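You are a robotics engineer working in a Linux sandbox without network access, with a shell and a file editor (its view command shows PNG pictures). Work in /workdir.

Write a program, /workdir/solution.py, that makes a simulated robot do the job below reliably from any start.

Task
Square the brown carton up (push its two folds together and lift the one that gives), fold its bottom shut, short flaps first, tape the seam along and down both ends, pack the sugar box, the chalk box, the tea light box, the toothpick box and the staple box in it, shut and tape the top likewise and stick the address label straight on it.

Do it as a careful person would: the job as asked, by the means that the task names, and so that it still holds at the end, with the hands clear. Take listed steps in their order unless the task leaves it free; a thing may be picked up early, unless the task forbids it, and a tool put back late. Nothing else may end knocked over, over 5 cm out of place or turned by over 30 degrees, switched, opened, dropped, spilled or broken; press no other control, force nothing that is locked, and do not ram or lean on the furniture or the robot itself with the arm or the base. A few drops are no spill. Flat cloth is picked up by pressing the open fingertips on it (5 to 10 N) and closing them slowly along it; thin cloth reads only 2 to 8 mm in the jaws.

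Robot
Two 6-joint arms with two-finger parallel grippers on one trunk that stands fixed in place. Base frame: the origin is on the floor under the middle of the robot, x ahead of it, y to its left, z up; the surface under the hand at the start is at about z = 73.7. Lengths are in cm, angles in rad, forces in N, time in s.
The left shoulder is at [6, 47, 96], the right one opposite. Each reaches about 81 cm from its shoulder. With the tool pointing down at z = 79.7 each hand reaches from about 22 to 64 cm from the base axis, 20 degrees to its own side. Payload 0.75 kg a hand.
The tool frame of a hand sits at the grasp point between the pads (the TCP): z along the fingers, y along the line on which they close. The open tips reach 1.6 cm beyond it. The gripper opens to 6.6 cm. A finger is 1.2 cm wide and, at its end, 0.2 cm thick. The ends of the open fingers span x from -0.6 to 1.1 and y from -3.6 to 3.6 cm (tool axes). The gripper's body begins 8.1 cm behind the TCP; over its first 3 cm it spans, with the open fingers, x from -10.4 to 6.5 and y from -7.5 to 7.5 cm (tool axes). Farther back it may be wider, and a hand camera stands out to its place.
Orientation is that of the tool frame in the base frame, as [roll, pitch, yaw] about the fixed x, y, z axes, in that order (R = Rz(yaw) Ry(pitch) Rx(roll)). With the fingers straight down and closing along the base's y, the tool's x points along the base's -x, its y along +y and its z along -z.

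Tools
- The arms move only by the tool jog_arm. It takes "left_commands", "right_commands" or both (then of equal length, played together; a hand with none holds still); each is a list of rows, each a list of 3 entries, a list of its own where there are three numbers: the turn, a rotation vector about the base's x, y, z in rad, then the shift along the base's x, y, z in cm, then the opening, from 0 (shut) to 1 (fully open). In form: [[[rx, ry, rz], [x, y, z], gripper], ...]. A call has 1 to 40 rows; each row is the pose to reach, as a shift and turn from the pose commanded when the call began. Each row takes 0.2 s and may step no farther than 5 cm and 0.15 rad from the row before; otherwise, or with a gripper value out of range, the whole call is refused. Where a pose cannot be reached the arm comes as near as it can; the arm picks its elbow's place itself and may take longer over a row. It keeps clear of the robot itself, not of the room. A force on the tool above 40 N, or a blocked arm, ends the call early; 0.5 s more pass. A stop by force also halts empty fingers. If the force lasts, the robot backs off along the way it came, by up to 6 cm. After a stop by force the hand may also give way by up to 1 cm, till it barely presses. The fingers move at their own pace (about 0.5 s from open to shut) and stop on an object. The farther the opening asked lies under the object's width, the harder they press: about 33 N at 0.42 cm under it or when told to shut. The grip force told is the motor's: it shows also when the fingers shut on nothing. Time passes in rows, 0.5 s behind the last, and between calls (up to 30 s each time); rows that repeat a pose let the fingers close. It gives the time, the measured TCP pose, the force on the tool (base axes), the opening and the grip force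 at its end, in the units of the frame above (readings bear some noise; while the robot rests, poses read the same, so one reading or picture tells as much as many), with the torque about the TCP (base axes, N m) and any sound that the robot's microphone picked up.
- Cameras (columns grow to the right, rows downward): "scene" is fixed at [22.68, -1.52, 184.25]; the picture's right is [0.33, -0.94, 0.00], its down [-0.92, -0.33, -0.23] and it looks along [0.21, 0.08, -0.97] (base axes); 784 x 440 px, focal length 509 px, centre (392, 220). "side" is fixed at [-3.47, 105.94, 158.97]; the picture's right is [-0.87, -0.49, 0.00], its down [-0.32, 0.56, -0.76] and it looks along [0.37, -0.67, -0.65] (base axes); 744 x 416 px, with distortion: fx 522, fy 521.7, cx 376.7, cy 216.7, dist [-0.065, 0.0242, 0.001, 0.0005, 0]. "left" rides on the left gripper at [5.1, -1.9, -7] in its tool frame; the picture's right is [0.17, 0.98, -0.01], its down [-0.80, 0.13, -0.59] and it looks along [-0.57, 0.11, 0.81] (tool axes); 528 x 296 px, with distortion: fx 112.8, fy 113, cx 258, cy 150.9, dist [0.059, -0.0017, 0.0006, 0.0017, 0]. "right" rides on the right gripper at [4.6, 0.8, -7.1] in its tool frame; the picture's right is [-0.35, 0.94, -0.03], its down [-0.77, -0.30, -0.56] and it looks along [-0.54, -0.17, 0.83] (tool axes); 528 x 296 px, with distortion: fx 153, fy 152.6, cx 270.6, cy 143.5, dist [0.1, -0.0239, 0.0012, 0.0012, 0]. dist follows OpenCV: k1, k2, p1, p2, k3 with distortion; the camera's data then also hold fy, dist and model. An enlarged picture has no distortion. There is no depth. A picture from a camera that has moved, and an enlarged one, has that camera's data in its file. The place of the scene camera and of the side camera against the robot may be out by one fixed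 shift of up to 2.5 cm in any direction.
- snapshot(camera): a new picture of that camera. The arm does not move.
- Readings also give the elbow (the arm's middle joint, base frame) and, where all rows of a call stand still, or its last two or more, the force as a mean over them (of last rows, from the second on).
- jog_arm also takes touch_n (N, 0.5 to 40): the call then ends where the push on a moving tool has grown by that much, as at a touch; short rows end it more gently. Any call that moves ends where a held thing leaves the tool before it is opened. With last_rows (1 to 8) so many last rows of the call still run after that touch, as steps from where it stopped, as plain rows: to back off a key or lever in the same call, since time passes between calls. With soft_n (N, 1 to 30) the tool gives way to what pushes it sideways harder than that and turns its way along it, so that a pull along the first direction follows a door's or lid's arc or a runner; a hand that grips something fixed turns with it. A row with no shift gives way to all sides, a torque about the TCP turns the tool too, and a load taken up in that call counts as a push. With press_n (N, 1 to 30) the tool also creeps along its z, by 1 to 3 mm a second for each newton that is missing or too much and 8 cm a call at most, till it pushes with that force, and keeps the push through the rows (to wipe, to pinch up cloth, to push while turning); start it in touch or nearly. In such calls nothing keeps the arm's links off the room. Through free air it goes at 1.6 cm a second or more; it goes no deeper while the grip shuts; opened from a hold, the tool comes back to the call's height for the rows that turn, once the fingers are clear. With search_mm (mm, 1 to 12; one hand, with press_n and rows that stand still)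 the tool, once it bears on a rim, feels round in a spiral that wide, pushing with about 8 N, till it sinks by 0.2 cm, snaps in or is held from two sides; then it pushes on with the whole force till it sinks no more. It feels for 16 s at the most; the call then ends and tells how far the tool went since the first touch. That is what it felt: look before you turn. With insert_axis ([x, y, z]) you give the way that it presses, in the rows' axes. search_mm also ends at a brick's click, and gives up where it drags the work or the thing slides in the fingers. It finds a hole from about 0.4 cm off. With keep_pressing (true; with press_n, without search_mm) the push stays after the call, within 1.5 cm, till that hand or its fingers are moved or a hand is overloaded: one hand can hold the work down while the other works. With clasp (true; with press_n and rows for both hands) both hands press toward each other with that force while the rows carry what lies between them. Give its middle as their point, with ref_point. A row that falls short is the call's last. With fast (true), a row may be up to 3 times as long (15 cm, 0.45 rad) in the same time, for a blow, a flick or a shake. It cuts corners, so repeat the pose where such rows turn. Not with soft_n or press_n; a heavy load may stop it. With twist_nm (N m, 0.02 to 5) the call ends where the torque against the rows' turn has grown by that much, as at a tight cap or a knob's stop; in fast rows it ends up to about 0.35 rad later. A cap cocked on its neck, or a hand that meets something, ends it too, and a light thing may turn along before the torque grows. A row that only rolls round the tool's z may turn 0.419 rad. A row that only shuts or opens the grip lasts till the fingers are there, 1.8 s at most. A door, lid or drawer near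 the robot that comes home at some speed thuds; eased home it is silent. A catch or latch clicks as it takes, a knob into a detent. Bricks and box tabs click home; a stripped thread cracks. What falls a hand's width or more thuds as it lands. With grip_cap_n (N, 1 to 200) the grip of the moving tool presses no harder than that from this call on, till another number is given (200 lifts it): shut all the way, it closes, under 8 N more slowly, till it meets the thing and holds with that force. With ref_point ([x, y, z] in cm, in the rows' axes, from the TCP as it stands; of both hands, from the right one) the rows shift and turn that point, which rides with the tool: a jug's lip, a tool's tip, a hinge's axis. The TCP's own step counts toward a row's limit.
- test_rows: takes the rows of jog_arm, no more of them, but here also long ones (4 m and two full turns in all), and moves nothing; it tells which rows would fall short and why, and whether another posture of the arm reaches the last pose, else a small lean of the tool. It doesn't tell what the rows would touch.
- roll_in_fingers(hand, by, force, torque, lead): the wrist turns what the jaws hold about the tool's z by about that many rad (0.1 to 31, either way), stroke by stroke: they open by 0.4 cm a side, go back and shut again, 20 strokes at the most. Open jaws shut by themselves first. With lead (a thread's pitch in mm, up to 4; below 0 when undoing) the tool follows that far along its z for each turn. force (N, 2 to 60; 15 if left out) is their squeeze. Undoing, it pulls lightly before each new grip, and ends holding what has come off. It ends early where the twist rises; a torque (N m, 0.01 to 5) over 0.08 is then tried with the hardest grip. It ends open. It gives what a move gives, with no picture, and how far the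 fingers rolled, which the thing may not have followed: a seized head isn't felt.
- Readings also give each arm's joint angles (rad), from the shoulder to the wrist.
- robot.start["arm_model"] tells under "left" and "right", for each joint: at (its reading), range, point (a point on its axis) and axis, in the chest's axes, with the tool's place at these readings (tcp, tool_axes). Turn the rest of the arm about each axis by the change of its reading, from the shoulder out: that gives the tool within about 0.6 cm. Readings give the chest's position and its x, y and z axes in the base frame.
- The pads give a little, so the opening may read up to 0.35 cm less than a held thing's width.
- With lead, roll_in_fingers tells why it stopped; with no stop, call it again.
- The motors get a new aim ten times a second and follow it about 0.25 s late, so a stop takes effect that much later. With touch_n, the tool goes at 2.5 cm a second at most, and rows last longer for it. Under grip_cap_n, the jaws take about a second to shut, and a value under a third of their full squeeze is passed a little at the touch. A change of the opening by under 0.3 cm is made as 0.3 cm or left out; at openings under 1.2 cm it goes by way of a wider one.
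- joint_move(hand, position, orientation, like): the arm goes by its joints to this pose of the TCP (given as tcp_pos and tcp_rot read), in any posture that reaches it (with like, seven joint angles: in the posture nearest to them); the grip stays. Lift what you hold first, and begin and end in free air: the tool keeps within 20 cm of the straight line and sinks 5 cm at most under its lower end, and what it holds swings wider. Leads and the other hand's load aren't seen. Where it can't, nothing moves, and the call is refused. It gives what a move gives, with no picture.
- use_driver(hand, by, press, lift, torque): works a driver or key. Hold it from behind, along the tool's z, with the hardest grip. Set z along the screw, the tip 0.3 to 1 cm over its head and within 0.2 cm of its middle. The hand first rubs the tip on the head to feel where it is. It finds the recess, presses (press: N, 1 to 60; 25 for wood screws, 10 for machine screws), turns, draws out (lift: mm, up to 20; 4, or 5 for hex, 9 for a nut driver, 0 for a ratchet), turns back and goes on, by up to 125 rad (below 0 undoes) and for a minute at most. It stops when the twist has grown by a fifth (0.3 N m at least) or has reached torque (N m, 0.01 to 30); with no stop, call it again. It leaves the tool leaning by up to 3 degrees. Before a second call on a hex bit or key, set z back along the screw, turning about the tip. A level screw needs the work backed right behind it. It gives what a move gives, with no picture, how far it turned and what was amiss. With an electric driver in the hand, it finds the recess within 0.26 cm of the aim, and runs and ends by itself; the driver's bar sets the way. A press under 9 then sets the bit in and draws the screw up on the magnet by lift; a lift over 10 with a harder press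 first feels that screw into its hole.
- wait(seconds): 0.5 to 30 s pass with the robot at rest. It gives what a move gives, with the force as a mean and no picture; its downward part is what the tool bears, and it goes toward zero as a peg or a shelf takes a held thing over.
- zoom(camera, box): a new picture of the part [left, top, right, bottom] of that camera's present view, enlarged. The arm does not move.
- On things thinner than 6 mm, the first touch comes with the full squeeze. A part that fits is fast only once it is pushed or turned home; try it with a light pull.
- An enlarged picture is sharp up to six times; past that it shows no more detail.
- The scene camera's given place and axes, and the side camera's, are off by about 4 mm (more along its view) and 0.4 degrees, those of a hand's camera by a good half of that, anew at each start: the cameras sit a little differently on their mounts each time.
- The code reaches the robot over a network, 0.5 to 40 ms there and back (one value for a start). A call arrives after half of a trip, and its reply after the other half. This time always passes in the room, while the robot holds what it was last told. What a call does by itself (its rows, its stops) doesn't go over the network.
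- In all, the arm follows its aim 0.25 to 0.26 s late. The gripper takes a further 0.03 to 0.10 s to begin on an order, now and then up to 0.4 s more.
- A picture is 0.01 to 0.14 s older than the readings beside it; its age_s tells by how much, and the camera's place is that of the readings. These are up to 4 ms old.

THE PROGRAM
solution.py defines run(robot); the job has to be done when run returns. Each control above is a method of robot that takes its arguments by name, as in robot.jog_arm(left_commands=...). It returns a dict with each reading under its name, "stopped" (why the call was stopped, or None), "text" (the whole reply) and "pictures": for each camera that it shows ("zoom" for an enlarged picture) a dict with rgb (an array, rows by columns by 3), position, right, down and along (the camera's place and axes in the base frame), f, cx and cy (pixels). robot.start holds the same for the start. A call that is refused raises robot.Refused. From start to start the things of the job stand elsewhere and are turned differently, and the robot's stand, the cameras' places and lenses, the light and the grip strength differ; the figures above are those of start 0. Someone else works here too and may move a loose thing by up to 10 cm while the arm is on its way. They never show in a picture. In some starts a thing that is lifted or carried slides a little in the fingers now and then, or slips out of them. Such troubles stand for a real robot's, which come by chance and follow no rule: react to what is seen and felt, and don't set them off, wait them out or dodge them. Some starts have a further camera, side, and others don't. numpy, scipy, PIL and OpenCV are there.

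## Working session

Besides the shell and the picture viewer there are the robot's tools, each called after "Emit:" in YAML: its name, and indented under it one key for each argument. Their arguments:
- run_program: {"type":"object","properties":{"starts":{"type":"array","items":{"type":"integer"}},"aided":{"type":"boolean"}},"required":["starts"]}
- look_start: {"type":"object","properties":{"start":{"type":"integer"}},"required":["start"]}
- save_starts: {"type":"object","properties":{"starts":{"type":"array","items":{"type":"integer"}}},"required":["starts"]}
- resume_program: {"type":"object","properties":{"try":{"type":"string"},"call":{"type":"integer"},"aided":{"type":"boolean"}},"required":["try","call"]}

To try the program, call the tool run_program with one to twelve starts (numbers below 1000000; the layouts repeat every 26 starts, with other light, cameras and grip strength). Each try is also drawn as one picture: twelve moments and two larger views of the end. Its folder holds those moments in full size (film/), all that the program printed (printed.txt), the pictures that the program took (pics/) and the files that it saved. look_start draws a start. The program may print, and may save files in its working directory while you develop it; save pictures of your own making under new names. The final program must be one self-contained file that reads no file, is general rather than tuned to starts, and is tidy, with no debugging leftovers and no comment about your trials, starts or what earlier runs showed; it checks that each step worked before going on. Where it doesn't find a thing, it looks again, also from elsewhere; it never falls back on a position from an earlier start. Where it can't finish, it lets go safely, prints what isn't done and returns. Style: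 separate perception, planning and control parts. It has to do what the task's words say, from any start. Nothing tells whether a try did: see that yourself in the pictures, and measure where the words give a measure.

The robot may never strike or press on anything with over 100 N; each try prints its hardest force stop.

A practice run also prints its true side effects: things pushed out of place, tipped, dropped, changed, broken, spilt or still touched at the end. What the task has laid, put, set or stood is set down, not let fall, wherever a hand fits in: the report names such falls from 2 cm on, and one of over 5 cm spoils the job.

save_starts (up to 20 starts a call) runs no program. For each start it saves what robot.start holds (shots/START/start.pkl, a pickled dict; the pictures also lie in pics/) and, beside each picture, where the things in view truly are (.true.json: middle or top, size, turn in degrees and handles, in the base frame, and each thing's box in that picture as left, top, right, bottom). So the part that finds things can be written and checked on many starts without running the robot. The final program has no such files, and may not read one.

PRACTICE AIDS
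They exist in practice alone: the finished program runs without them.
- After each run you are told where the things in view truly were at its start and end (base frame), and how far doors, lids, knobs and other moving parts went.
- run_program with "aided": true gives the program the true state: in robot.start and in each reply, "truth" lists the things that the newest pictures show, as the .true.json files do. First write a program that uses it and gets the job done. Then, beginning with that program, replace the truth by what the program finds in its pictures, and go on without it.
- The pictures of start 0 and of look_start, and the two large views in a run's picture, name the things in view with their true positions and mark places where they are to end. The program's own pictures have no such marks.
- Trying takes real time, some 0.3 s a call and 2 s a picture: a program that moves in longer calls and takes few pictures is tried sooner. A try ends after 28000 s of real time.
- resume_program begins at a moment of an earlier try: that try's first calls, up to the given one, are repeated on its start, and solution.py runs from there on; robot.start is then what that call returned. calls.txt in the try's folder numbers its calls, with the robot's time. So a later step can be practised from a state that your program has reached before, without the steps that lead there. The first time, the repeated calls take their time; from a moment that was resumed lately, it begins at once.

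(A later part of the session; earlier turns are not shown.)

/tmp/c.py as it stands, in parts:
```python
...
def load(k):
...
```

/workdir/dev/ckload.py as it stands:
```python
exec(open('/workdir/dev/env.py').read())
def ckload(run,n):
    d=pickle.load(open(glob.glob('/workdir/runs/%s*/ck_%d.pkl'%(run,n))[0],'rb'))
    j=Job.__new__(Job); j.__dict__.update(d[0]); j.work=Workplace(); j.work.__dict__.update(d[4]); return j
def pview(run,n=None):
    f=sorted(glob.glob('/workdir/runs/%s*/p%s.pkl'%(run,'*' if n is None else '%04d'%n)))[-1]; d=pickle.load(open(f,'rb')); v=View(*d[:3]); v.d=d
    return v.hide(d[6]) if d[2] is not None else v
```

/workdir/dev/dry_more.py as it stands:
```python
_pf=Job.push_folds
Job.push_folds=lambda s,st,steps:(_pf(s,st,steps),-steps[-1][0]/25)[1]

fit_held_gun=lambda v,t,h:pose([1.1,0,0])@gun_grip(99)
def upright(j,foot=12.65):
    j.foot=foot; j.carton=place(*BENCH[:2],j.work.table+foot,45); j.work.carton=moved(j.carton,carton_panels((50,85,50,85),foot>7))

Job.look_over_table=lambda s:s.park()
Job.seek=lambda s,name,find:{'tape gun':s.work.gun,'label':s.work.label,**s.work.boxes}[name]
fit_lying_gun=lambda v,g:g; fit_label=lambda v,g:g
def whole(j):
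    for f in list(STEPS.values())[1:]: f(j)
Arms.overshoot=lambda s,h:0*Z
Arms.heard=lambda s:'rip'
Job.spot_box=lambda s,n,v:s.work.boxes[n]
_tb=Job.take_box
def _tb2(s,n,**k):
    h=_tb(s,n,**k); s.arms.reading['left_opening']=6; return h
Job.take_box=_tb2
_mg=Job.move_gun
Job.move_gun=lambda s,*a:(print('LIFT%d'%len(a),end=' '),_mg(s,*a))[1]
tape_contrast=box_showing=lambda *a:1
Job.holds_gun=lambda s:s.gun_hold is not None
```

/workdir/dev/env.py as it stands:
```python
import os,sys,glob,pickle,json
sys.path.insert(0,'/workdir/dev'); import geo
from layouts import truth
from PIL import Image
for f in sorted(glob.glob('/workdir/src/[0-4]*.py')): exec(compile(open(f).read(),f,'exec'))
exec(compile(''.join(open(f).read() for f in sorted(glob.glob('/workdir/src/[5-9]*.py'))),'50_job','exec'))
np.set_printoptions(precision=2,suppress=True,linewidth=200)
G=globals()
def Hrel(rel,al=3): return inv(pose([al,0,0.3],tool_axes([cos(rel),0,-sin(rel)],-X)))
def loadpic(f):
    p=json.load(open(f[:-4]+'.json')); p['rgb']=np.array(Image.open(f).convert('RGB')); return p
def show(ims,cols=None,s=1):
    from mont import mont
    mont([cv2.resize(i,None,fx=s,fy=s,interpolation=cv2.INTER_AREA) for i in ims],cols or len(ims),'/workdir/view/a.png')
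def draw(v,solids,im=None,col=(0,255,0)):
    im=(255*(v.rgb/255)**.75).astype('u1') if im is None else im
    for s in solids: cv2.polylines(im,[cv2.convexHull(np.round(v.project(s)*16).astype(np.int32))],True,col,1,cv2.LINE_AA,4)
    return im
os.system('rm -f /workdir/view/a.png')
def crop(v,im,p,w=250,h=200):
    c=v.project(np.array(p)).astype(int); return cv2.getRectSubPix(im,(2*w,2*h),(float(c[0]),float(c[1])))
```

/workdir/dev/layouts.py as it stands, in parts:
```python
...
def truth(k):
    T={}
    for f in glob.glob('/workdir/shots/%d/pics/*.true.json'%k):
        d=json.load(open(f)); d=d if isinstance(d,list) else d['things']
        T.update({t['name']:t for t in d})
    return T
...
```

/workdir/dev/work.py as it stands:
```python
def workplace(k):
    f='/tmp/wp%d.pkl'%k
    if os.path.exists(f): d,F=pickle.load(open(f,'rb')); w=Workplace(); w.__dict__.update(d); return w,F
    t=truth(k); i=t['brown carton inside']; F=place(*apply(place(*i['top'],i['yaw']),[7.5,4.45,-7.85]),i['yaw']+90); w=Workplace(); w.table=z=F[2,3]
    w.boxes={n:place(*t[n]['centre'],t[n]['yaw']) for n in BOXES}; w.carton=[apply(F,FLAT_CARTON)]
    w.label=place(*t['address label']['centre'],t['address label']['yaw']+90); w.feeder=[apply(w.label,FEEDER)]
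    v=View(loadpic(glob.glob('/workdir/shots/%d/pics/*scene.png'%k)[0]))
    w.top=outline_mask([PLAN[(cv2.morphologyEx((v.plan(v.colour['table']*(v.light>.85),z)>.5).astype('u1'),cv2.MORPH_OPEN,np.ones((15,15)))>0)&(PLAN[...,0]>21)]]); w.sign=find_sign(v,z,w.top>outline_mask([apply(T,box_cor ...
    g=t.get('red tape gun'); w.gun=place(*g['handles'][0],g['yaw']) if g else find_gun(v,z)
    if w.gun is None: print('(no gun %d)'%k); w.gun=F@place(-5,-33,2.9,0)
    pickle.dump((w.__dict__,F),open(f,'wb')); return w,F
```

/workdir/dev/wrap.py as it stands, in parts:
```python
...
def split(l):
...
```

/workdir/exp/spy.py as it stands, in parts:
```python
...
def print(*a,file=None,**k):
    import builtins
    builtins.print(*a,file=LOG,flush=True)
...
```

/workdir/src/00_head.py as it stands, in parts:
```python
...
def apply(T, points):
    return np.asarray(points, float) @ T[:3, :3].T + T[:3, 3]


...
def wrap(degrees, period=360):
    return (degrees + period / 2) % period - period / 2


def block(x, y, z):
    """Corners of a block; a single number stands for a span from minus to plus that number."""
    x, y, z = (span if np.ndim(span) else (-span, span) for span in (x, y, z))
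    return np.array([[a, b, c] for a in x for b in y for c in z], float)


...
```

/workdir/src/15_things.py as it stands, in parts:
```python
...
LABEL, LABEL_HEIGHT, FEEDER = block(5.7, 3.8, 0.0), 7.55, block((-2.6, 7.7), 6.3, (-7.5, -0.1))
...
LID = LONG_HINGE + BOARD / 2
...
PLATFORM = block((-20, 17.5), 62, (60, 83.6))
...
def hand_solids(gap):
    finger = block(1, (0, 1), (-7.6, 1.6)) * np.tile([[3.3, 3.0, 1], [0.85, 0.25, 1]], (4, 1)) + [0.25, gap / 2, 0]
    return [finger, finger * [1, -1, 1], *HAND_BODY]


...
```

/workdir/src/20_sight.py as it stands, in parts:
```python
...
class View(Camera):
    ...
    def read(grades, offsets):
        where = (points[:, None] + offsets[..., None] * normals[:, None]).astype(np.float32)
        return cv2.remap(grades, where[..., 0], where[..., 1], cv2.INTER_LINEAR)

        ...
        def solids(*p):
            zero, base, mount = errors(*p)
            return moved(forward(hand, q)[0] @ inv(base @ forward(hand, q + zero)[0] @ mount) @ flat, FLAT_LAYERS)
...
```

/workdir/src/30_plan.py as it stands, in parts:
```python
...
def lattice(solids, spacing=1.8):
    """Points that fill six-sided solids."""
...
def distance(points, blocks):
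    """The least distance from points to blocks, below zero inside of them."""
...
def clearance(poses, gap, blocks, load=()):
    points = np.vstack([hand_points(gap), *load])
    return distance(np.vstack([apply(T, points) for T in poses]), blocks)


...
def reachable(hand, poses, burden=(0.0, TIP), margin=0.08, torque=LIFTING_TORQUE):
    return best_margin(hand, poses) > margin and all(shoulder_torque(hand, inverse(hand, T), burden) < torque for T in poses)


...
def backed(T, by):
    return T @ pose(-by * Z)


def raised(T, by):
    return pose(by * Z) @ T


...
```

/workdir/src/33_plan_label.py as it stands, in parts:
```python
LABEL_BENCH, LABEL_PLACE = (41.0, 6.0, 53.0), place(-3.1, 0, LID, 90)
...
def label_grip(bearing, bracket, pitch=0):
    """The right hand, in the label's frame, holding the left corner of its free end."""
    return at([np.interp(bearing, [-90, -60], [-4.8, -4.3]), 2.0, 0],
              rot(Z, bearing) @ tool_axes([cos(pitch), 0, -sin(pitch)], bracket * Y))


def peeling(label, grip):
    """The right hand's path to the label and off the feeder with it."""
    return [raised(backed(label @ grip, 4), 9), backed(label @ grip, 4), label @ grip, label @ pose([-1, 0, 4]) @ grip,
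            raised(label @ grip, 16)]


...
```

```bash
cd /workdir && cat src/30_plan.py
```

```text
# ====================================================================================================
# Planning
# ====================================================================================================

DOWN = tool_axes(-Z, X)
TUCKED = np.array([-0.35, 1.7])  # shoulder and elbow with the hand held high and near
LIFTING_TORQUE, HOLDING_TORQUE, SINKING_TORQUE = 10.5, 11.0, 11.3  # N m at the shoulder


class Workplace:
    """What is known of the things on the table."""

    def __init__(self):
        self.table, self.top, self.sign, self.feeder, self.carton = None, None, [], [], []
        self.boxes, self.gun, self.label = {}, None, None

    def solids(self, *without):
        if self.table is None:
            return [PLATFORM, block((15, 100), 90, (60, 83))]
        parts = {name: [apply(T, box_corners(name))] for name, T in self.boxes.items()}
        parts.update(table=[block((15, 100), 90, (self.table - 5, self.table))], platform=[PLATFORM, *ARM_MOUNTS], sign=self.sign,
                     feeder=self.feeder, carton=self.carton, gun=[] if self.gun is None else moved(self.gun, GUN_BLOCKS))
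        return [solid for name, solids in parts.items() if name not in without for solid in solids]

    def bears(self, solids):
        return not (outline_mask(solids) > self.top).any()


def lattice(solids, spacing=1.8):
    """Points that fill six-sided solids."""
    points = []
    for solid in solids:
        grid = solid.reshape(2, 2, 2, 3)
        for axis in range(3):
            a, b = np.moveaxis(grid, axis, 0)
            grid = np.linspace(a, b, int(np.linalg.norm(b - a, axis=-1).max() / spacing) + 2, axis=axis)
        points.append(grid.reshape(-1, 3))
    return np.vstack(points)


def distance(points, blocks):
    """The least distance from points to blocks, below zero inside of them."""
    least = np.inf
    for corners in blocks:
        edges = corners[[4, 2, 1]] - corners[0]
        out = np.abs((points - corners.mean(axis=0)) @ unit(edges).T) - np.linalg.norm(edges, axis=1) / 2
        least = min(least, np.min(np.linalg.norm(np.maximum(out, 0), axis=1) + np.minimum(out.max(axis=1), 0)))
    return least


@lru_cache(maxsize=None)
def hand_points(gap):
    return lattice(hand_solids(gap))


def clearance(poses, gap, blocks, load=()):
    points = np.vstack([hand_points(gap), *load])
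    return distance(np.vstack([apply(T, points) for T in poses]), blocks)


def off_platform(T, gap, pivot):
    """A pose tilted about a point of the tool or shifted, if need be, till the hand is clear of the robot's platform."""
    options = (option for step in range(13)
               for option in (at(apply(T, pivot), rot(Y, step) @ T[:3, :3], pivot), pose(0.14 * step * X) @ T))
    return next((T for T in options if clearance([T], gap, [PLATFORM]) > 0.55), T)


def reachable(hand, poses, burden=(0.0, TIP), margin=0.08, torque=LIFTING_TORQUE):
    return best_margin(hand, poses) > margin and all(shoulder_torque(hand, inverse(hand, T), burden) < torque for T in poses)


def handy(hand, T):
    """Whether a pose is well within reach."""
    return reachable(hand, [T]) and inverse(hand, T)[2] > 0.6


def first(options, missing):
    for option in options:
        return option
    raise Halt(missing)


def joint_steps(hand, corners):
    """Postures, a row's step apart, along straight lines through the joints' space."""
    steps, legs = [corners[0]], []
    for a, b in zip(corners, corners[1:]):
        if a[4] * b[4] < 0:  # the other joints rest while the wrist passes through straight
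            straight, bend = a + (b - a) * a[4] / (a[4] - b[4]), 0.15 * np.sign(a[4]) * np.eye(6)[4]
            legs += [(a, straight + bend), (straight + bend, straight - bend)]
            a = straight - bend
        legs.append((a, b))
    for a, b in legs:
        eighths = [forward(hand, q)[0] for q in np.linspace(a, b, 9)]
        rows = max(np.abs(b - a).max() / 0.16, 8 * max(travel_time(A, B, 20, 32) for A, B in zip(eighths, eighths[1:])) / 0.2)
        steps += list(np.linspace(a, b, int(np.ceil(rows)) + 1)[1:])
    return steps


def route(hand, start, path, gap, blocks, load=()):
    """Postures that lead clear of the blocks to the beginning of a path, in a posture that can follow it."""
    if best_margin(hand, path) == -np.inf:
        raise Halt(f"the {hand} hand cannot reach {path[-1][:3, 3].round()}")
    goal = max(postures(hand, path[0]),
               key=lambda q: joint_margins(hand, path, q).clip(max=0.15).sum() + 0.01 * (q[4] * start[4] > 0))
    ways = []
    for tuck in (0, 0.12, 0.25, 0.5, 1):
        steps = joint_steps(hand, [start, *(np.r_[q[0], q[1:3] + tuck * (TUCKED - q[1:3]), q[3:]] for q in (start, goal)), goal])
        poses = [forward(hand, q)[0] for q in steps]
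        rooms = [clearance([T], gap, blocks, load) for T in poses]
        needs = [min(4, *(rooms[end] - 0.3 + 0.25 * apart(T, poses[end]) for end in (0, -1))) for T in poses]
        ways.append((min(np.subtract(rooms, needs)), steps))
        if ways[-1][0] >= 0:
            break
    return max(ways, key=lambda way: way[0])[1]


def way_out(hand, T, gap, blocks):
    """A short path back along the fingers and up into free air."""
    paths = [[backed(T, back), raised(backed(T, back), up)] for up, back in product((2, 7, 12, 17), (5, 2, 0))]
    paths = [path for path in paths if best_margin(hand, path) > -0.03 and clearance(path, gap, [PLATFORM]) > 0]
    return max(paths, key=lambda path: min(2, clearance(path[1:], gap, blocks)), default=[T])


def parked(hand):
    return at([10, SIDE[hand] * 76, 106], tool_axes(-Z, SIDE[hand] * Y))


def viewpoints(hand, target, blocks, count=8):
    """Poses, as unlike one another as may be, from which a hand's camera sees a target."""
    options = []
    for bearing, tilt, span, roll in product(range(0, 360, 45), (22, 48), (17, 28), range(0, 360, 45)):
        R = rot(Z, bearing) @ rot(Y, tilt) @ DOWN @ rot(Z, roll)
        T = pose(target - span * R[:, 2], R @ rot(Y, 12))
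        q = inverse(hand, T)
        if q is not None and joint_margins(hand, [T], q).min() > 0.25 and np.abs(q[3:]).max() < 2 \
                and clearance([T], FULL_OPENING, blocks) > 6:
            options.append((q * [3, 2, 2, 1, 1.5, 0.5], T))
    chosen = [first(options, f"the {hand} hand has no view of the carton")]
    while len(chosen) < count:
        chosen.append(max(options, key=lambda option: min(np.linalg.norm(option[0] - q) for q, _ in chosen)))
    return [T for _, T in sorted(chosen, key=lambda option: option[0][5])]


def backed(T, by):
    return T @ pose(-by * Z)


def raised(T, by):
    return pose(by * Z) @ T


BOX_PITCHES = (0, 15, -15, 30, -30, 42, 52)


def box_grip(name, along, depth, pitch, roll=0):
    """The tool's pose in a box's frame, holding it across its width."""
    height = BOXES[name][0][2]
    tips = max(height - depth, 0.55 + 3.3 * abs(sin(roll)) + 0.85 * abs(sin(pitch)))
    return at([along, 0, tips - height / 2], rot(X, roll) @ rot(Y, -pitch) @ DOWN)


def box_grasps(work, name, pitches, along=0.0):
    """The ways, best first, in which the left hand can take a box: the tool's pose, and that in the held box's frame."""
    box, (_, width, height) = work.boxes[name], BOXES[name][0]
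    rolls = (0, 7, -7) if np.linalg.norm((box[:3, 3] - SHOULDER["left"])[:2]) > 58 else (0, 7, -7, 14, -14, 20, -20)
    for roll, pitch, depth in product(rolls, pitches, (2.1, 1.4)):
        if (3.3 + width / 2) * abs(sin(roll)) < height - 1.3:
            poses = [box @ place(0, 0, 0, flip) @ box_grip(name, along, depth, pitch, roll) for flip in (0, 180)]
            for T in sorted(poses, key=lambda T: T[:3, 0] @ (T[:3, 3] - SHOULDER["left"])):
                path = [backed(T, 6), T, raised(T, 5)]
                if reachable("left", path) and clearance(path[:2], FULL_OPENING, work.solids(name)) > 0.3 \
                        and clearance(path, FULL_OPENING, [PLATFORM]) > 1.3:
                    yield T, box_grip(name, along, depth, pitch)


def needed_room(flat):
    """Where the carton and the hands on it need the table free."""
    return [apply(flat, block((-6, 6), (17, 29.5), (0, 10))), apply(pose(flat[2, 3] * Z), block((18, 55), (-20, 17), (0, 10)))]


def free_spot(work, name, hold, room):
    """The nearest place out of the way, and well within reach if may be, where a held box can be set down; None if there is none."""
    box, corners, others = work.boxes[name], box_corners(name), work.solids(name, "table")
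    finger_room = [apply(T, block(2.5, 5.2, 2)) for other, T in work.boxes.items() if other != name]
    spots = sorted(product(range(27, 70, 2), range(21, 70, 2)), key=lambda spot: np.linalg.norm(spot - box[:2, 3]))
    points = lattice([corners])
    for (reach, spacing), (x, y), turn in product(((52, 3), (52, 1.2), (60, 1.2), (66, 1.2)), spots,
                                                  (0, 30, -30, 60, -60, 90, -90)):
        outward = np.array([x, y]) - SHOULDER["left"][:2]
        spot = place(x, y, box[2, 3], heading(outward) + turn)
        if np.linalg.norm(outward) < reach and np.hypot(x - BENCH[0], y - BENCH[1]) > 24 \
                and all(distance(apply(spot, points), solids) > gap
                        for solids, gap in ((room, 1), (others, spacing), (finger_room, 0))) \
                and work.bears([apply(spot, corners + 1.5 * np.sign(corners))]) \
                and reachable("left", [spot @ hold, backed(spot @ hold, 6)]) \
                and clearance([spot @ hold], FULL_OPENING, others) > 1:
            return spot
    return None


def hooking(pitch):
    """A slanting hand with its fingertips just behind and below an edge."""
    return at([0.9 * np.tan(np.radians(pitch + 16)) + 0.3, 0, -0.9], rot(Y, -pitch) @ DOWN, [1.1, 0, 1.6])


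def raking(work, name):
    """A path on which the left fingers reach over a box that lies too far off and draw it nearer."""
    box, (length, width, height) = work.boxes[name], BOXES[name][0]
    outward = heading(box[:3, 3] - SHOULDER["left"])
    sides = sorted(range(0, 360, 90), key=lambda side: abs(wrap(heading(box[:3, 0]) + side - outward)))[:2]
    for margin, side, pitch in product((0.03, 0.0, -0.06), sides, range(20, 60, 5)):
        edge = box @ place(0, 0, height / 2, side) @ pose((width if side % 180 else length) / 2 * X)
        nearer = -unit(edge[:3, 0] + 0.5 * rot(Z, outward) @ X)
        path = [pose(far * nearer + up * Z) @ edge @ hooking(pitch - 1.3 * far)
                for far, up in ((0, 4), (0, 0), (3, 0), (6, 0), (9, 0), (8, 6))]
        if reachable("left", path, margin=margin, torque=SINKING_TORQUE) \
                and clearance(path[:2], 3.0, work.solids(name, "table")) > 0.3:
            return path
    raise Halt(f"the {name} is out of reach")


def dragging(work, name):
    """A path on which the shut left fingers press on a box that lies too near the platform and drag it away."""
    box, others = work.boxes[name], work.solids(name, "table")
    top, points = box[:3, 3] + [-0.6, 0, BOXES[name][0][2] / 2], lattice([apply(box, box_corners(name))])
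    ways = [rot(Z, bearing) @ X for bearing in sorted(range(-60, 61, 15), key=abs)]
    way = max(ways, key=lambda way: min(1.5, *(distance(points + far * way, others) for far in (3, 6))))
    paths = ([at(top + far * way + up * Z, rot(Y, lean) @ DOWN) for far, up in ((0, 4), (0, 0.3), (6, 0.3), (6, 6))]
             for lean in (10, 20, 30))
    return first((path for path in paths if reachable("left", path) and clearance(path, 0.0, others) > 1.3),
                 f"the {name} is out of reach")


FOLD_FINGER = {"left": TIP, "right": TIP - 3.3 * Y}
FOLD_GAP = {"left": 0.0, "right": FULL_OPENING}


def fold_arc(flat, angle):
    """How far the upper wall has come when the carton is open by an angle."""
    return 2 * HALF_WIDTH * ((1 - cos(angle)) * flat[:3, 1] + sin(angle) * Z)


def centring(flat):
    """The shift that brings the opened carton between the arms."""
    return -np.clip(flat[1, 3] + 7, 0, 12) * flat[:3, 1]


def on_fold(hand, flat, start, angle):
    """The pose of a hand that began at start on its fold, with the carton opened by an angle."""
    late = np.clip((angle - 30) / 60, 0, 1)
    by = min(late, 0.25) * Z if hand == "left" else fold_arc(flat, angle) - 0.52 * Z
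    turn = rot(flat[:3, 0], -SIDE[hand] * 16 * min(1, 1.5 * late))
    return at(apply(start, FOLD_FINGER[hand]) + by + late * centring(flat), turn @ start[:3, :3], FOLD_FINGER[hand])


def on_upper_wall(flat):
    """The left hand on the middle of the square carton's upper wall."""
    poses = (flat @ at([0, 8.3, 2 * (HALF_WIDTH + BOARD)], rot(X, -35) @ rot(Y, -pitch) @ DOWN) for pitch in range(0, 51, 5))
    return first((T for T in poses if handy("left", raised(T, 2))), "the opened carton is out of reach")


def beside_fold(hand, flat):
    """The pose of a hand with its fingertip on the table at its fold of the flat carton."""
    lean = -27 if hand == "left" else 15
    poses = (flat @ at(SIDE[hand] * 17.3 * Y, rot(X, lean) @ rot(Y, -pitch) @ DOWN, FOLD_FINGER[hand])
             for pitch in sorted(range(-20, 51, 5), key=abs))
    return first((T for T in poses if all(handy(hand, on_fold(hand, flat, T, angle)) for angle in (2, 45, 90))),
                 f"the carton's {hand} fold is out of reach")


def swung(hand, T, by, held=TIP):
    """A pose turned about the arm's first joint alone, which keeps its height, till a point of the tool has gone so far that way."""
    angle = by @ by / (np.cross(Z, apply(T, held) - SHOULDER[hand]) @ by)
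    return pose(SHOULDER[hand], rz(angle)) @ pose(-SHOULDER[hand]) @ T


def off_fold(hand, flat, start):
    """The pose from which a hand comes to its fold: by a swing of the arm, unless the fold lies along that."""
    away = SIDE[hand] * 1.6 * flat[:3, 1]
    swing = swung(hand, start, away, FOLD_FINGER[hand])
    return swing if apart(swing, start) < 4 else pose(away) @ start


def strongest_push(left, right):
    """The force between two fingertips up to which both arms, with their soft first joints, still follow their commands."""
    levers = np.cross(Z, [left - SHOULDER["left"], right - SHOULDER["right"]])
    give = np.minimum(0.118, 6.9 / np.linalg.norm(levers, axis=1))
    return np.min(100 * JOINT_STIFFNESS[0] * give / np.abs(levers @ unit(left - right)))


def fold_starts(flat, gun, room=0.5):
    """Both hands' poses at places on the folds where they can push hard and keep clear of the tape gun; None if it is in the way."""
    places = sorted(product((0, -1.6, 1.6, -3.1, 3.1), repeat=2),
                    key=lambda along: abs(along[0] - along[1]) + abs(sum(along)) / 4)
    forces = [strongest_push(*apply(flat, [[left, 17.8, 0], [right, -17.8, 0]])) for left, right in places]
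    for (left, right), force in zip(places, forces):
        if force > min(18, max(forces) - 0.5):
            start = beside_fold("right", flat @ pose(right * X))
            path = [raised(off_fold("right", flat, start), up) for up in (0, 3, 6)] + [start, raised(start, 3)]
            if clearance(path, FULL_OPENING, moved(gun, GUN_BLOCKS)) > room:
                return {"left": beside_fold("left", flat @ pose(left * X)), "right": start}
    return None


BENCH, TOP_BENCH = (36.8, 1.0, 45.0), (38.2, 0.5, 48.0)  # x, y and yaw at which both hands can work on the upright carton


def lying(ground, foot=0.0, turned=0, up=0.0):
    """The carton's frame over its place on the table, as it is turned from lying on a long wall to standing."""
    return ground @ pose(((HALF_WIDTH + BOARD) * cos(turned) + foot * sin(turned) + up) * Z, rot(Y, turned - 90))


def flap_grip(hand, pitch, splay=0.0, along=3.0):
    """A hand holding its short flap, in the carton's frame."""
    s = SIDE[hand]
    return pose([0, s * HALF_LENGTH, SHORT_HINGE], rot(X, -s * splay)) @ at([along, s * BOARD / 2, 4.8], rot(Y, pitch) @ DOWN)


def upending(hand, tube, middle, foot):
    """A hand's path to its short flap of the lying carton, and on till the carton stands over the middle place."""
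    for splay in (0, 8, 15, 22):
        turning = [lying(blend(tube, middle, share), foot, 90 * share, 2) @ flap_grip(hand, 38, splay + (15 - splay) * share)
                   for share in np.linspace(0, 1, 7)]
        grip = raised(turning[0], -2)
        approach = [raised(backed(grip, 6), 3), backed(grip, 6), grip]
        if reachable(hand, approach + turning, margin=0.05):
            return approach, turning + [raised(turning[-1], -1.5)]
    raise Halt(f"the lying carton is out of the {hand} hand's reach")


def short_flap_push(hand, angle):
    s, radius = SIDE[hand], np.interp(angle, [25, 70], [5.4, 5.0])
    R = rot(Y, np.interp(angle, [40, 100], [-18, 0])) @ rot(X, -s * np.interp(angle, [0, 40, 90, 135], [12, 20, 20, 6]))
    return at(apply(pose([0, s * HALF_LENGTH, SHORT_HINGE], rot(X, s * angle)), [0, s * BOARD, radius]),
              R @ tool_axes(-Z, [cos(35), s * sin(35), 0]))


def spanning(x, up):
    """The open right hand with a fingertip on each short flap."""
    return at([x, 0.95, 3.3 + up], rot(Y, np.interp(up, [3, 8], [0, -15])) @ rot(X, 16) @ DOWN)


def far_flap_grip(tilt, angle, back=0.0, up=0.0):
    """The left hand holding the far long flap by its end. As the flap comes down, a tilt keeps the wrist over the platform."""
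    corner = pose([BOARD / 2, 7.8, 5.8], rot(Z, np.interp(angle, [0, 30, 75], [6, 0, -tilt * (1 + back / 4)])))
    return pose([HALF_WIDTH, 0, LONG_HINGE + up], rot(Y, -angle)) @ corner @ at(back * Y, tool_axes([0, -cos(15), -sin(15)], -Z))


def near_flap_push(angle):
    lean, radius = np.interp(angle, [-70, -18, 10, 65], [42, 18, 18, 35]), np.interp(angle, [-76, -56], [9.5, 5.6])
    R = rot(Z, -45) @ tool_axes([0, sin(lean), -cos(lean)], -Z)
    return at(apply(pose([-HALF_WIDTH, 8.5, LONG_HINGE], rot(Y, angle)), [-BOARD / 2, 0, radius]), R,
              [-0.6, -3.3 * np.sign(R[0, 1]), 1.6])


def pivoting(hand, ground, x, z, out, pitch=14, lean=30):
    """A shut hand with its fingertips at an end wall of the carton, which stands over a place on the table."""
    s = SIDE[hand]
    return ground @ at([x, s * (HALF_LENGTH + BOARD + 0.2 + out), z], rot(Y, -pitch) @ rot(X, -s * lean) @ DOWN)


def pivoting_pitch(hand, ground):
    """The least pitch with which a hand reaches well down along its end wall."""
    return max((14, 22, 30, 38),
               key=lambda pitch: min(0.15, best_margin(hand, [pivoting(hand, ground, -5, z, 3, pitch) for z in (22, 16, 11)])))


def bench_room(table):
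    """Where the carton is turned over."""
    return [block((18, 55), (-17, 17), (table, table + 10))]


def sliding(work, hand, carton, goal, heights=(-1, 2.5)):
    """A hand's path down to its end wall, in eight steps along with the carton to the goal, and up again."""
    def path(z, pitch, lean):
        steps = [(0, 11, 4), (0, z, 2), *((share, z, -0.4) for share in np.linspace(0, 1, 9)), (1, z, 2), (1, 11, 4)]
        return [pivoting(hand, blend(carton, goal, share), 0, z, out, pitch, lean) for share, z, out in steps]

    paths = (path(z, pitch, lean) for z, lean, pitch in product(heights, (38, 28, 18), (10, 0, 20, 30, -15, 40, 50)))
    return first((path for path in paths if reachable(hand, path) and clearance(path, 0.0, work.solids("carton")) > 1
                  and clearance(path[:2], 0.0, work.carton) > 1), f"the {hand} hand cannot get at the carton's end")
```

```bash
cd /workdir && cat > /tmp/a.py <<'E'
exec(open('/workdir/dev/ckload.py').read())
j=ckload('132_start33',681); w=j.work
blocks, body = w.solids("gun", "carton", "feeder"), [apply(j.carton, block(8, 11, LID))]
for pitch, bearing, bracket in product((10, 20), (-90, -100,-105), (1,)):
    grip, level = label_grip(bearing, bracket, pitch), label_grip(bearing, bracket)
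    taking, laying = peeling(w.label, grip), [raised(backed(j.carton @ LABEL_PLACE @ level, back), 1.4) for back in (0, 4)]
    print(pitch,bearing,bracket,reachable('right',taking),reachable('right',laying),round(clearance(laying,0.0,blocks+w.feeder),1))
    for b in blocks:
        c=[round(clearance([T],0.0,[b]),1) for T in taking]
        if min(c)<2: print('   ',c,b.min(0).round(1),b.max(0).round(1))
E
python3 /tmp/a.py
```

```text
10 -90 1 True True 3.5
    [np.float64(11.5), np.float64(2.5), np.float64(1.8), np.float64(5.8), np.float64(17.8)] [ 15.  -90.   69.5] [100.   90.   74.5]
    [np.float64(5.8), np.float64(0.3), np.float64(0.3), np.float64(1.2), np.float64(10.1)] [-20. -62.  60.] [17.5 62.  83.6]
    [np.float64(2.3), np.float64(2.3), np.float64(2.3), np.float64(1.3), np.float64(2.3)] [ -3.5 -56.5  83.6] [ 15.5 -37.5 100. ]
10 -100 1 True True 0.8
    [np.float64(11.5), np.float64(2.5), np.float64(1.8), np.float64(5.8), np.float64(17.8)] [ 15.  -90.   69.5] [100.   90.   74.5]
    [np.float64(7.4), np.float64(2.5), np.float64(1.8), np.float64(1.5), np.float64(11.2)] [-20. -62.  60.] [17.5 62.  83.6]
10 -105 1 True True -0.0
    [np.float64(11.5), np.float64(2.5), np.float64(1.8), np.float64(5.8), np.float64(17.8)] [ 15.  -90.   69.5] [100.   90.   74.5]
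20 -90 1 True True 3.5
    [np.float64(7.2), np.float64(0.3), np.float64(0.3), np.float64(2.7), np.float64(11.8)] [-20. -62.  60.] [17.5 62.  83.6]
    [np.float64(2.3), np.float64(2.3), np.float64(2.3), np.float64(1.3), np.float64(2.3)] [ -3.5 -56.5  83.6] [ 15.5 -37.5 100. ]
20 -100 1 True True 0.8
    [np.float64(9.3), np.float64(2.6), np.float64(1.8), np.float64(2.9), np.float64(12.8)] [-20. -62.  60.] [17.5 62.  83.6]
20 -105 1 True True -0.0
```

```bash
cd /workdir; cat > /tmp/a.py <<'E'
exec(open('/workdir/dev/ckload.py').read())
j=ckload('132_start33',681); w=j.work
blocks, body = w.solids("gun", "carton", "feeder"), [apply(j.carton, block(8, 11, LID))]
for pitch, bearing, bracket in product((10,), (-60,-75,-85,-90,-93,-95, -100), (1,)):
    grip, level = label_grip(bearing, bracket, pitch), label_grip(bearing, bracket)
    taking, laying = peeling(w.label, grip), [raised(backed(j.carton @ LABEL_PLACE @ level, back), 1.4) for back in (0, 4)]
    print(pitch,bearing,bracket,round(clearance(taking,0.0,blocks+body),1),round(clearance(laying,0.0,blocks+w.feeder),1),'feeder',round(clearance(taking[:3],3.0,[apply(w.label,FEEDER)]),2))
    T=taking[2]
    print([round(distance(apply(T,lattice([s])),[PLATFORM]),1) for s in hand_solids(0)])
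E
python3 /tmp/a.py; python3 - <<'E'
import json,glob
for n in range(26):
    f=glob.glob('/workdir/shots/%d/pics/*scene.true.json'%n)
    d=json.load(open(f[0]))
    ts=d if isinstance(d,list) else d.get('things',d)
    for t in (ts if isinstance(ts,list) else ts.values()):
        if 'address label' in str(t.get('name','')): print(n,{k:v for k,v in t.items() if k in('centre','middle','yaw','turn')})
E
```

```text
10 -60 1 -3.7 4.6 feeder 1.09
[np.float64(-0.3), np.float64(0.0), np.float64(-0.3), np.float64(-1.3), np.float64(-1.3), np.float64(-2.6), np.float64(-1.8)]
10 -75 1 -2.1 4.6 feeder 1.19
[np.float64(1.5), np.float64(1.6), np.float64(2.3), np.float64(1.1), np.float64(1.8), np.float64(-2.0), np.float64(-0.9)]
10 -85 1 -0.9 4.3 feeder 0.74
[np.float64(2.8), np.float64(2.9), np.float64(4.3), np.float64(2.9), np.float64(4.3), np.float64(-0.5), np.float64(1.9)]
10 -90 1 0.3 3.5 feeder 0.51
[np.float64(3.6), np.float64(3.6), np.float64(5.3), np.float64(3.9), np.float64(5.6), np.float64(0.3), np.float64(4.0)]
10 -93 1 0.8 3.1 feeder 0.35
[np.float64(4.0), np.float64(4.0), np.float64(5.8), np.float64(4.4), np.float64(6.2), np.float64(0.8), np.float64(4.9)]
10 -95 1 1.1 2.4 feeder 0.24
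[np.float64(4.4), np.float64(4.4), np.float64(6.1), np.float64(4.7), np.float64(6.6), np.float64(1.1), np.float64(5.4)]
10 -100 1 1.5 0.8 feeder -0.05
[np.float64(5.2), np.float64(5.2), np.float64(6.9), np.float64(5.6), np.float64(7.6), np.float64(1.8), np.float64(6.8)]
0 {'centre': [51.0, -40.3, 81.2], 'yaw': -72.0}
1 {'centre': [38.6, -38.9, 81.8], 'yaw': -98.0}
2 {'centre': [43.2, -46.7, 82.0], 'yaw': -93.0}
3 {'centre': [58.9, -36.9, 81.4], 'yaw': -78.0}
4 {'centre': [29.9, -43.3, 81.7], 'yaw': -126.0}
5 {'centre': [37.5, -52.3, 81.4], 'yaw': -117.0}
6 {'centre': [42.7, -47.0, 81.9], 'yaw': -105.0}
7 {'centre': [33.5, -43.5, 80.6], 'yaw': -90.0}
8 {'centre': [35.0, -40.8, 80.7], 'yaw': -79.0}
9 {'centre': [43.9, -49.4, 81.6], 'yaw': -87.0}
10 {'centre': [47.5, -38.3, 82.1], 'yaw': -78.0}
11 {'centre': [53.1, -44.1, 81.8], 'yaw': -101.0}
12 {'centre': [52.2, -40.6, 82.4], 'yaw': -82.0}
13 {'centre': [42.9, -43.7, 81.8], 'yaw': -92.0}
14 {'centre': [35.7, -41.6, 80.8], 'yaw': -137.0}
15 {'centre': [47.0, -46.5, 82.3], 'yaw': -90.0}
16 {'centre': [55.0, -39.7, 82.1], 'yaw': -110.0}
17 {'centre': [52.6, -49.5, 81.9], 'yaw': -108.0}
18 {'centre': [41.4, -36.5, 81.4], 'yaw': -104.0}
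19 {'centre': [49.9, -34.1, 82.3], 'yaw': -86.0}
20 {'centre': [52.6, -46.9, 81.9], 'yaw': -100.0}
21 {'centre': [36.5, -62.9, 81.4], 'yaw': -123.0}
22 {'centre': [41.0, -37.3, 81.8], 'yaw': -86.0}
23 {'centre': [54.8, -43.1, 81.6], 'yaw': -41.0}
24 {'centre': [41.2, -45.7, 82.0], 'yaw': -127.0}
25 {'centre': [55.3, -39.1, 81.6], 'yaw': -81.0}
```

```bash
cd /workdir && ls shots | tr '\n' ' '; cat dev/dry2.py | head -80; cat dev/all.sh; python3 - <<'E'
exec(open('/workdir/dev/ckload.py').read())
for run in ['132_start33','132_start55','132_start73','132_start60','132_start30','132_start31','132_start32','132_start35']:
    v=pview(run,9); t=v.d[3]; n=int(run.split('start')[1])%26
    import json
    d=json.load(open(glob.glob('/workdir/shots/%d/pics/*scene.true.json'%n)[0]))
    ts={t['name']:t for t in (d if isinstance(d,list) else d.get('things',d))}
    print(run,n,[(k[:8],np.round(np.subtract(t[k]['centre'],ts[k]['centre'])[:2]).tolist(), round(wrap(t[k].get('yaw',0)-ts[k].get('yaw',0)))) for k in t if k in ts and 'centre' in t[k]])
E
```

```text
0 1 10 11 12 13 14 15 16 17 18 19 2 20 21 22 23 24 25 3 4 5 6 7 8 9 """dry2.py 'j.step();...' k... : runs job steps on a fake robot"""
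exec(open('/workdir/dev/env.py').read()); exec(open('/workdir/dev/work.py').read())
import traceback,types
class Fake:
    Refused=Exception
    def __init__(s):
        s.T=both(parked); s.q=both(lambda h:inverse(h,s.T[h])); s.g=both(lambda h:6.6); s.n=0; s.t=0; s.warn={}; s.start=s.read()
    def read(s):
        r=dict(text='',stopped=None,clock=s.t)
        for h in HANDS: r.update({h+'_tcp_pos':s.T[h][:3,3],h+'_tcp_rot':Rotation.from_matrix(s.T[h][:3,:3]).as_euler('xyz'),h+'_joint angles':np.insert(s.q[h]*MIRROR[h],2,0),h+'_opening':s.g[h],h+'_force':[0,0,30]})
        return r
    def joint_move(s,hand,position,orientation,like): s.T[hand]=pose(position,Rotation.from_euler('xyz',orientation).as_matrix()); return s.read()
    def wait(s,seconds): s.t+=seconds; return s.read()
    def jog_arm(s,**k):
        s.n+=1; who=[f.name for f in traceback.extract_stack() if '50_' in f.filename and f.name not in('travel','<lambda>','<genexpr>')][-1:]
        for h in HANDS:
            O=s.T[h]
            for r,p,g in k.get(h+'_commands',[]):
                T=pose(O[:3,3]+p,Rotation.from_rotvec(r).as_matrix()@O[:3,:3]); assert travel_time(s.T[h],T,5,8.59)<=1,('row too long',s.q[h],inverse(h,T,s.q[h]))
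                q=inverse(h,T,s.q[h]); m=np.minimum(q-JOINT_LOW,JOINT_HIGH-q)
                if m.min()<0.02: s.warn[(*who,h[0],'j%d'%m.argmin())]=round(m.min(),2)
                if np.abs(q-s.q[h]).max()>0.5: s.warn[(*who,h[0],'jump#%d'%s.n)]=(s.q[h][3:],q[3:])
                c=distance(lattice(arm_solids(h,q,6.6*g)[:-2],3),[PLATFORM]+j.work.sign+j.work.feeder)
                if c<0.3: s.warn[(*who,h[0],'hit')]=min(round(c,1),s.warn.get((*who,h[0],'hit'),9))
                s.T[h],s.q[h],s.g[h]=T,q,g*6.6
        s.t+=0.5+0.2*max(len(k.get(h+'_commands',[])) for h in HANDS); return s.read()
class NoSight:
    def __init__(s,*a): pass
    def __getattr__(s,n): return lambda *a,**k:s
Sight=NoSight; check=lambda *a:None
fit_carton=lambda v,g,shape,sp:(g,[0]*len(sp)); fit_arm=lambda *a:(np.zeros(6),pose(),pose()); find_box=lambda v,n,*a:j.work.boxes[n]
Job.flat_unmoved=lambda s:True; Job.survey=lambda s:s.park()
_r,_g=raking,gun_slide
def raking(w,n): p=_r(w,n); w.boxes[n]=pose((p[4]-p[1])[:3,3]*[.85,.85,0])@w.boxes[n]; return p
def gun_slide(w,F):
    p=_g(w,F)
    if p: print('%s%.0f'%('hb'[int(p[1][2,3]>F[2,3]+2)],apart(p[0],p[-1])),end=' '); w.gun=F
    return p
if os.path.exists('/workdir/dev/dry_more.py'): exec(open('/workdir/dev/dry_more.py').read())
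for k in map(int,sys.argv[2:]):
    r=Fake(); j=Job(r); j.work,j.flat=workplace(k); j.gun_home=j.work.gun
    try: exec(sys.argv[1])
    except Exception: print('FAIL',[(f.name,f.lineno) for f in traceback.extract_tb(sys.exc_info()[2])][2:8],traceback.format_exc().strip().split("\n")[-1])
    print(k,r.n,'calls %ds'%r.t,*['%s=%s'%('/'.join(a),b) for a,b in r.warn.items()])
#!/bin/bash
cd /workdir; (python3 dev/dry2.py "$1" $(seq 0 12) > /tmp/d1.txt 2>&1 &  python3 dev/dry2.py "$1" $(seq 13 25) > /tmp/d2.txt 2>&1; wait); cat /tmp/d1.txt /tmp/d2.txt | sed -E 's/ [0-9]+ calls [0-9]+s//; s/array//g; s/  +/ /g' | cut -c1-200 | uniq | tr '\n' ';' | cut -c1-900
132_start33 7 [('brown ca', [-4.0, -14.0], 0), ('sugar bo', [-4.0, -14.0], 0), ('chalk bo', [-4.0, -14.0], 0), ('tea ligh', [-4.0, -14.0], 0), ('toothpic', [-4.0, -14.0], 0), ('staple b', [-4.0, -14.0], 0), ('address ', [-4.0, -14.0], 0), ('brown ca', [-4.0, -14.0], 0), ('brown ca', [-4.0, -14.0], 0), ('brown ca', [-4.0, -14.0], 0), ('brown ca', [-4.0, -14.0], 0), ('brown ca', [-4.0, -14.0], 0), ('brown ca', [-4.0, -15.0], 0), ('brown ca', [-4.0, -14.0], 0)]
132_start55 3 [('brown ca', [0.0, 0.0], 0), ('sugar bo', [0.0, 0.0], 0), ('chalk bo', [0.0, 0.0], 0), ('tea ligh', [-0.0, 0.0], 0), ('toothpic', [0.0, 0.0], 0), ('staple b', [0.0, 0.0], 0), ('address ', [0.0, 0.0], 0), ('brown ca', [0.0, 0.0], 0), ('brown ca', [0.0, 0.0], 0), ('brown ca', [0.0, 0.0], 0), ('brown ca', [0.0, 0.0], 0), ('brown ca', [0.0, 0.0], 0), ('brown ca', [0.0, 0.0], 0), ('brown ca', [-0.0, 0.0], 0), ('brown ca', [0.0, 0.0], 0)]
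132_start73 21 [('sugar bo', [0.0, 0.0], 0), ('chalk bo', [0.0, 0.0], 0), ('tea ligh', [0.0, 0.0], 0), ('toothpic', [0.0, 0.0], 0), ('staple b', [0.0, 0.0], 0), ('address ', [0.0, 0.0], 0), ('brown ca', [0.0, 0.0], 0), ('brown ca', [0.0, 0.0], 0), ('brown ca', [0.0, 0.0], 0), ('brown ca', [0.0, 0.0], 0), ('brown ca', [0.0, 0.0], 0), ('brown ca', [0.0, 0.0], 0), ('brown ca', [0.0, 0.0], 0), ('red tape', [0.0, 0.0], 0)]
132_start60 8 [('brown ca', [0.0, 0.0], 0), ('sugar bo', [0.0, 0.0], 0), ('chalk bo', [0.0, 0.0], 0), ('tea ligh', [0.0, 0.0], 0), ('toothpic', [0.0, 0.0], 0), ('staple b', [0.0, 0.0], 0), ('address ', [0.0, 0.0], 0), ('brown ca', [0.0, 0.0], 0), ('brown ca', [0.0, 0.0], 0), ('brown ca', [0.0, 0.0], 0), ('brown ca', [0.0, 0.0], 0), ('brown ca', [0.0, 0.0], 0), ('brown ca', [0.0, 0.0], 0), ('brown ca', [0.0, 0.0], 0), ('brown ca', [0.0, 0.0], 0)]
132_start30 4 [('brown ca', [0.0, 0.0], 0), ('sugar bo', [0.0, 0.0], 0), ('chalk bo', [0.0, 0.0], 0), ('tea ligh', [0.0, 0.0], 0), ('toothpic', [0.0, -0.0], 0), ('staple b', [0.0, -0.0], 0), ('address ', [-0.0, -0.0], 0), ('brown ca', [0.0, 0.0], 0), ('brown ca', [0.0, -0.0], 0), ('brown ca', [0.0, 0.0], 0), ('brown ca', [0.0, 0.0], 0), ('brown ca', [0.0, 0.0], 0), ('brown ca', [0.0, 0.0], 0), ('brown ca', [0.0, -0.0], 0)]Traceback (most recent call last):
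  File "<stdin>", line 3, in <module>
  File "<string>", line 6, in pview
IndexError: list index out of range
```

Emit:
save_starts:
  starts: [33,36,37,38,39,40,41,42,43,44,46,48,49,50,52,53,54,56,57,59]

```text
shots/33: start.pkl, pics/000_scene.true.json, pics/000_right.true.json, pics/000_left.true.json, pics/000_side.true.json
shots/36: start.pkl, pics/000_scene.true.json, pics/000_right.true.json, pics/000_left.true.json, pics/000_side.true.json
shots/37: start.pkl, pics/000_scene.true.json, pics/000_right.true.json, pics/000_left.true.json, pics/000_side.true.json
shots/38: start.pkl, pics/000_scene.true.json, pics/000_right.true.json, pics/000_left.true.json, pics/000_side.true.json
shots/39: start.pkl, pics/000_scene.true.json, pics/000_right.true.json, pics/000_left.true.json, pics/000_side.true.json
shots/40: start.pkl, pics/000_scene.true.json, pics/000_right.true.json, pics/000_left.true.json, pics/000_side.true.json
shots/41: start.pkl, pics/000_scene.true.json, pics/000_right.true.json, pics/000_left.true.json, pics/000_side.true.json
shots/42: start.pkl, pics/000_scene.true.json, pics/000_right.true.json, pics/000_left.true.json, pics/000_side.true.json
shots/43: start.pkl, pics/000_scene.true.json, pics/000_right.true.json, pics/000_left.true.json, pics/000_side.true.json
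shots/44: start.pkl, pics/000_scene.true.json, pics/000_right.true.json, pics/000_left.true.json, pics/000_side.true.json
shots/46: start.pkl, pics/000_scene.true.json, pics/000_right.true.json, pics/000_left.true.json, pics/000_side.true.json
shots/48: start.pkl, pics/000_scene.true.json, pics/000_right.true.json, pics/000_left.true.json, pics/000_side.true.json
shots/49: start.pkl, pics/000_scene.true.json, pics/000_right.true.json, pics/000_left.true.json, pics/000_side.true.json
shots/50: start.pkl, pics/000_scene.true.json, pics/000_right.true.json, pics/000_left.true.json, pics/000_side.true.json
shots/52: start.pkl, pics/000_scene.true.json, pics/000_right.true.json, pics/000_left.true.json, pics/000_side.true.json
shots/53: start.pkl, pics/000_scene.true.json, pics/000_right.true.json, pics/000_left.true.json, pics/000_side.true.json
shots/54: start.pkl, pics/000_scene.true.json, pics/000_right.true.json, pics/000_left.true.json, pics/000_side.true.json
shots/56: start.pkl, pics/000_scene.true.json, pics/000_right.true.json, pics/000_left.true.json, pics/000_side.true.json
shots/57: start.pkl, pics/000_scene.true.json, pics/000_right.true.json, pics/000_left.true.json, pics/000_side.true.json
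shots/59: start.pkl, pics/000_scene.true.json, pics/000_right.true.json, pics/000_left.true.json, pics/000_side.true.json
```

```bash
cd /workdir && cat > dev/stands.py <<'E'
"""stands.py [n...]: how saved starts differ from their layout's first start"""
import json,glob,sys,os,numpy as np
def load(n):
    ts={}
    for f in glob.glob('/workdir/shots/%d/pics/*.true.json'%n):
        d=json.load(open(f)); ts.update({t['name']:t for t in (d if isinstance(d,list) else d.get('things',d))})
    return ts
ns=list(map(int,sys.argv[1:])) or sorted(int(n) for n in os.listdir('/workdir/shots') if int(n)>25)
same=[]
for n in ns:
    a,b=load(n),load(n%26)
    D={k:np.r_[np.subtract(a[k]['centre'],b[k]['centre']),(a[k].get('yaw',0)-b[k].get('yaw',0)+180)%360-180] for k in a if k in b and 'centre' in a[k] and 'centre' in b[k]}
    m=np.median(list(D.values()),axis=0); odd={k:(d-m).round(1).tolist() for k,d in D.items() if np.abs(d-m).max()>1.5}
    if np.abs(m[[0,1,3]]).max()>0.5 or odd or abs(m[2])>2.1: print(n,n%26,m.round(1),odd)
    else: same.append(n)
print('same',len(same),'of',len(ns))
E
python3 dev/stands.py
```

```text
33 7 [ -3.8 -14.5   1.1   0. ] {}
36 10 [-5.1 -4.9 -1.5  0. ] {}
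38 12 [-6.3  9.3 -1.   0. ] {}
41 15 [-2.9 19.8 -1.   0. ] {}
48 22 [-5.1 -4.9 -1.1  0. ] {}
49 23 [9.8 2.2 0.7 0. ] {}
59 7 [ -3.9 -14.5   1.7   0. ] {}
same 13 of 20
```

Emit:
save_starts:
  starts: [58,61,62,63,64,65,66,67,68,69,70,71,72,74,75,76,77,78,79,80]

```text
shots/58: start.pkl, pics/000_scene.true.json, pics/000_right.true.json, pics/000_left.true.json, pics/000_side.true.json
shots/61: start.pkl, pics/000_scene.true.json, pics/000_right.true.json, pics/000_left.true.json, pics/000_side.true.json
shots/62: start.pkl, pics/000_scene.true.json, pics/000_right.true.json, pics/000_left.true.json, pics/000_side.true.json
shots/63: start.pkl, pics/000_scene.true.json, pics/000_right.true.json, pics/000_left.true.json, pics/000_side.true.json
shots/64: start.pkl, pics/000_scene.true.json, pics/000_right.true.json, pics/000_left.true.json, pics/000_side.true.json
shots/65: start.pkl, pics/000_scene.true.json, pics/000_right.true.json, pics/000_left.true.json, pics/000_side.true.json
shots/66: start.pkl, pics/000_scene.true.json, pics/000_right.true.json, pics/000_left.true.json, pics/000_side.true.json
shots/67: start.pkl, pics/000_scene.true.json, pics/000_right.true.json, pics/000_left.true.json, pics/000_side.true.json
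shots/68: start.pkl, pics/000_scene.true.json, pics/000_right.true.json, pics/000_left.true.json, pics/000_side.true.json
shots/69: start.pkl, pics/000_scene.true.json, pics/000_right.true.json, pics/000_left.true.json, pics/000_side.true.json
shots/70: start.pkl, pics/000_scene.true.json, pics/000_right.true.json, pics/000_left.true.json, pics/000_side.true.json
shots/71: start.pkl, pics/000_scene.true.json, pics/000_right.true.json, pics/000_left.true.json, pics/000_side.true.json
shots/72: start.pkl, pics/000_scene.true.json, pics/000_right.true.json, pics/000_left.true.json, pics/000_side.true.json
shots/74: start.pkl, pics/000_scene.true.json, pics/000_right.true.json, pics/000_left.true.json, pics/000_side.true.json
shots/75: start.pkl, pics/000_scene.true.json, pics/000_right.true.json, pics/000_left.true.json, pics/000_side.true.json
shots/76: start.pkl, pics/000_scene.true.json, pics/000_right.true.json, pics/000_left.true.json, pics/000_side.true.json
shots/77: start.pkl, pics/000_scene.true.json, pics/000_right.true.json, pics/000_left.true.json, pics/000_side.true.json
shots/78: start.pkl, pics/000_scene.true.json, pics/000_right.true.json, pics/000_left.true.json, pics/000_side.true.json
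shots/79: start.pkl, pics/000_scene.true.json, pics/000_right.true.json, pics/000_left.true.json, pics/000_side.true.json
shots/80: start.pkl, pics/000_scene.true.json, pics/000_right.true.json, pics/000_left.true.json, pics/000_side.true.json
```

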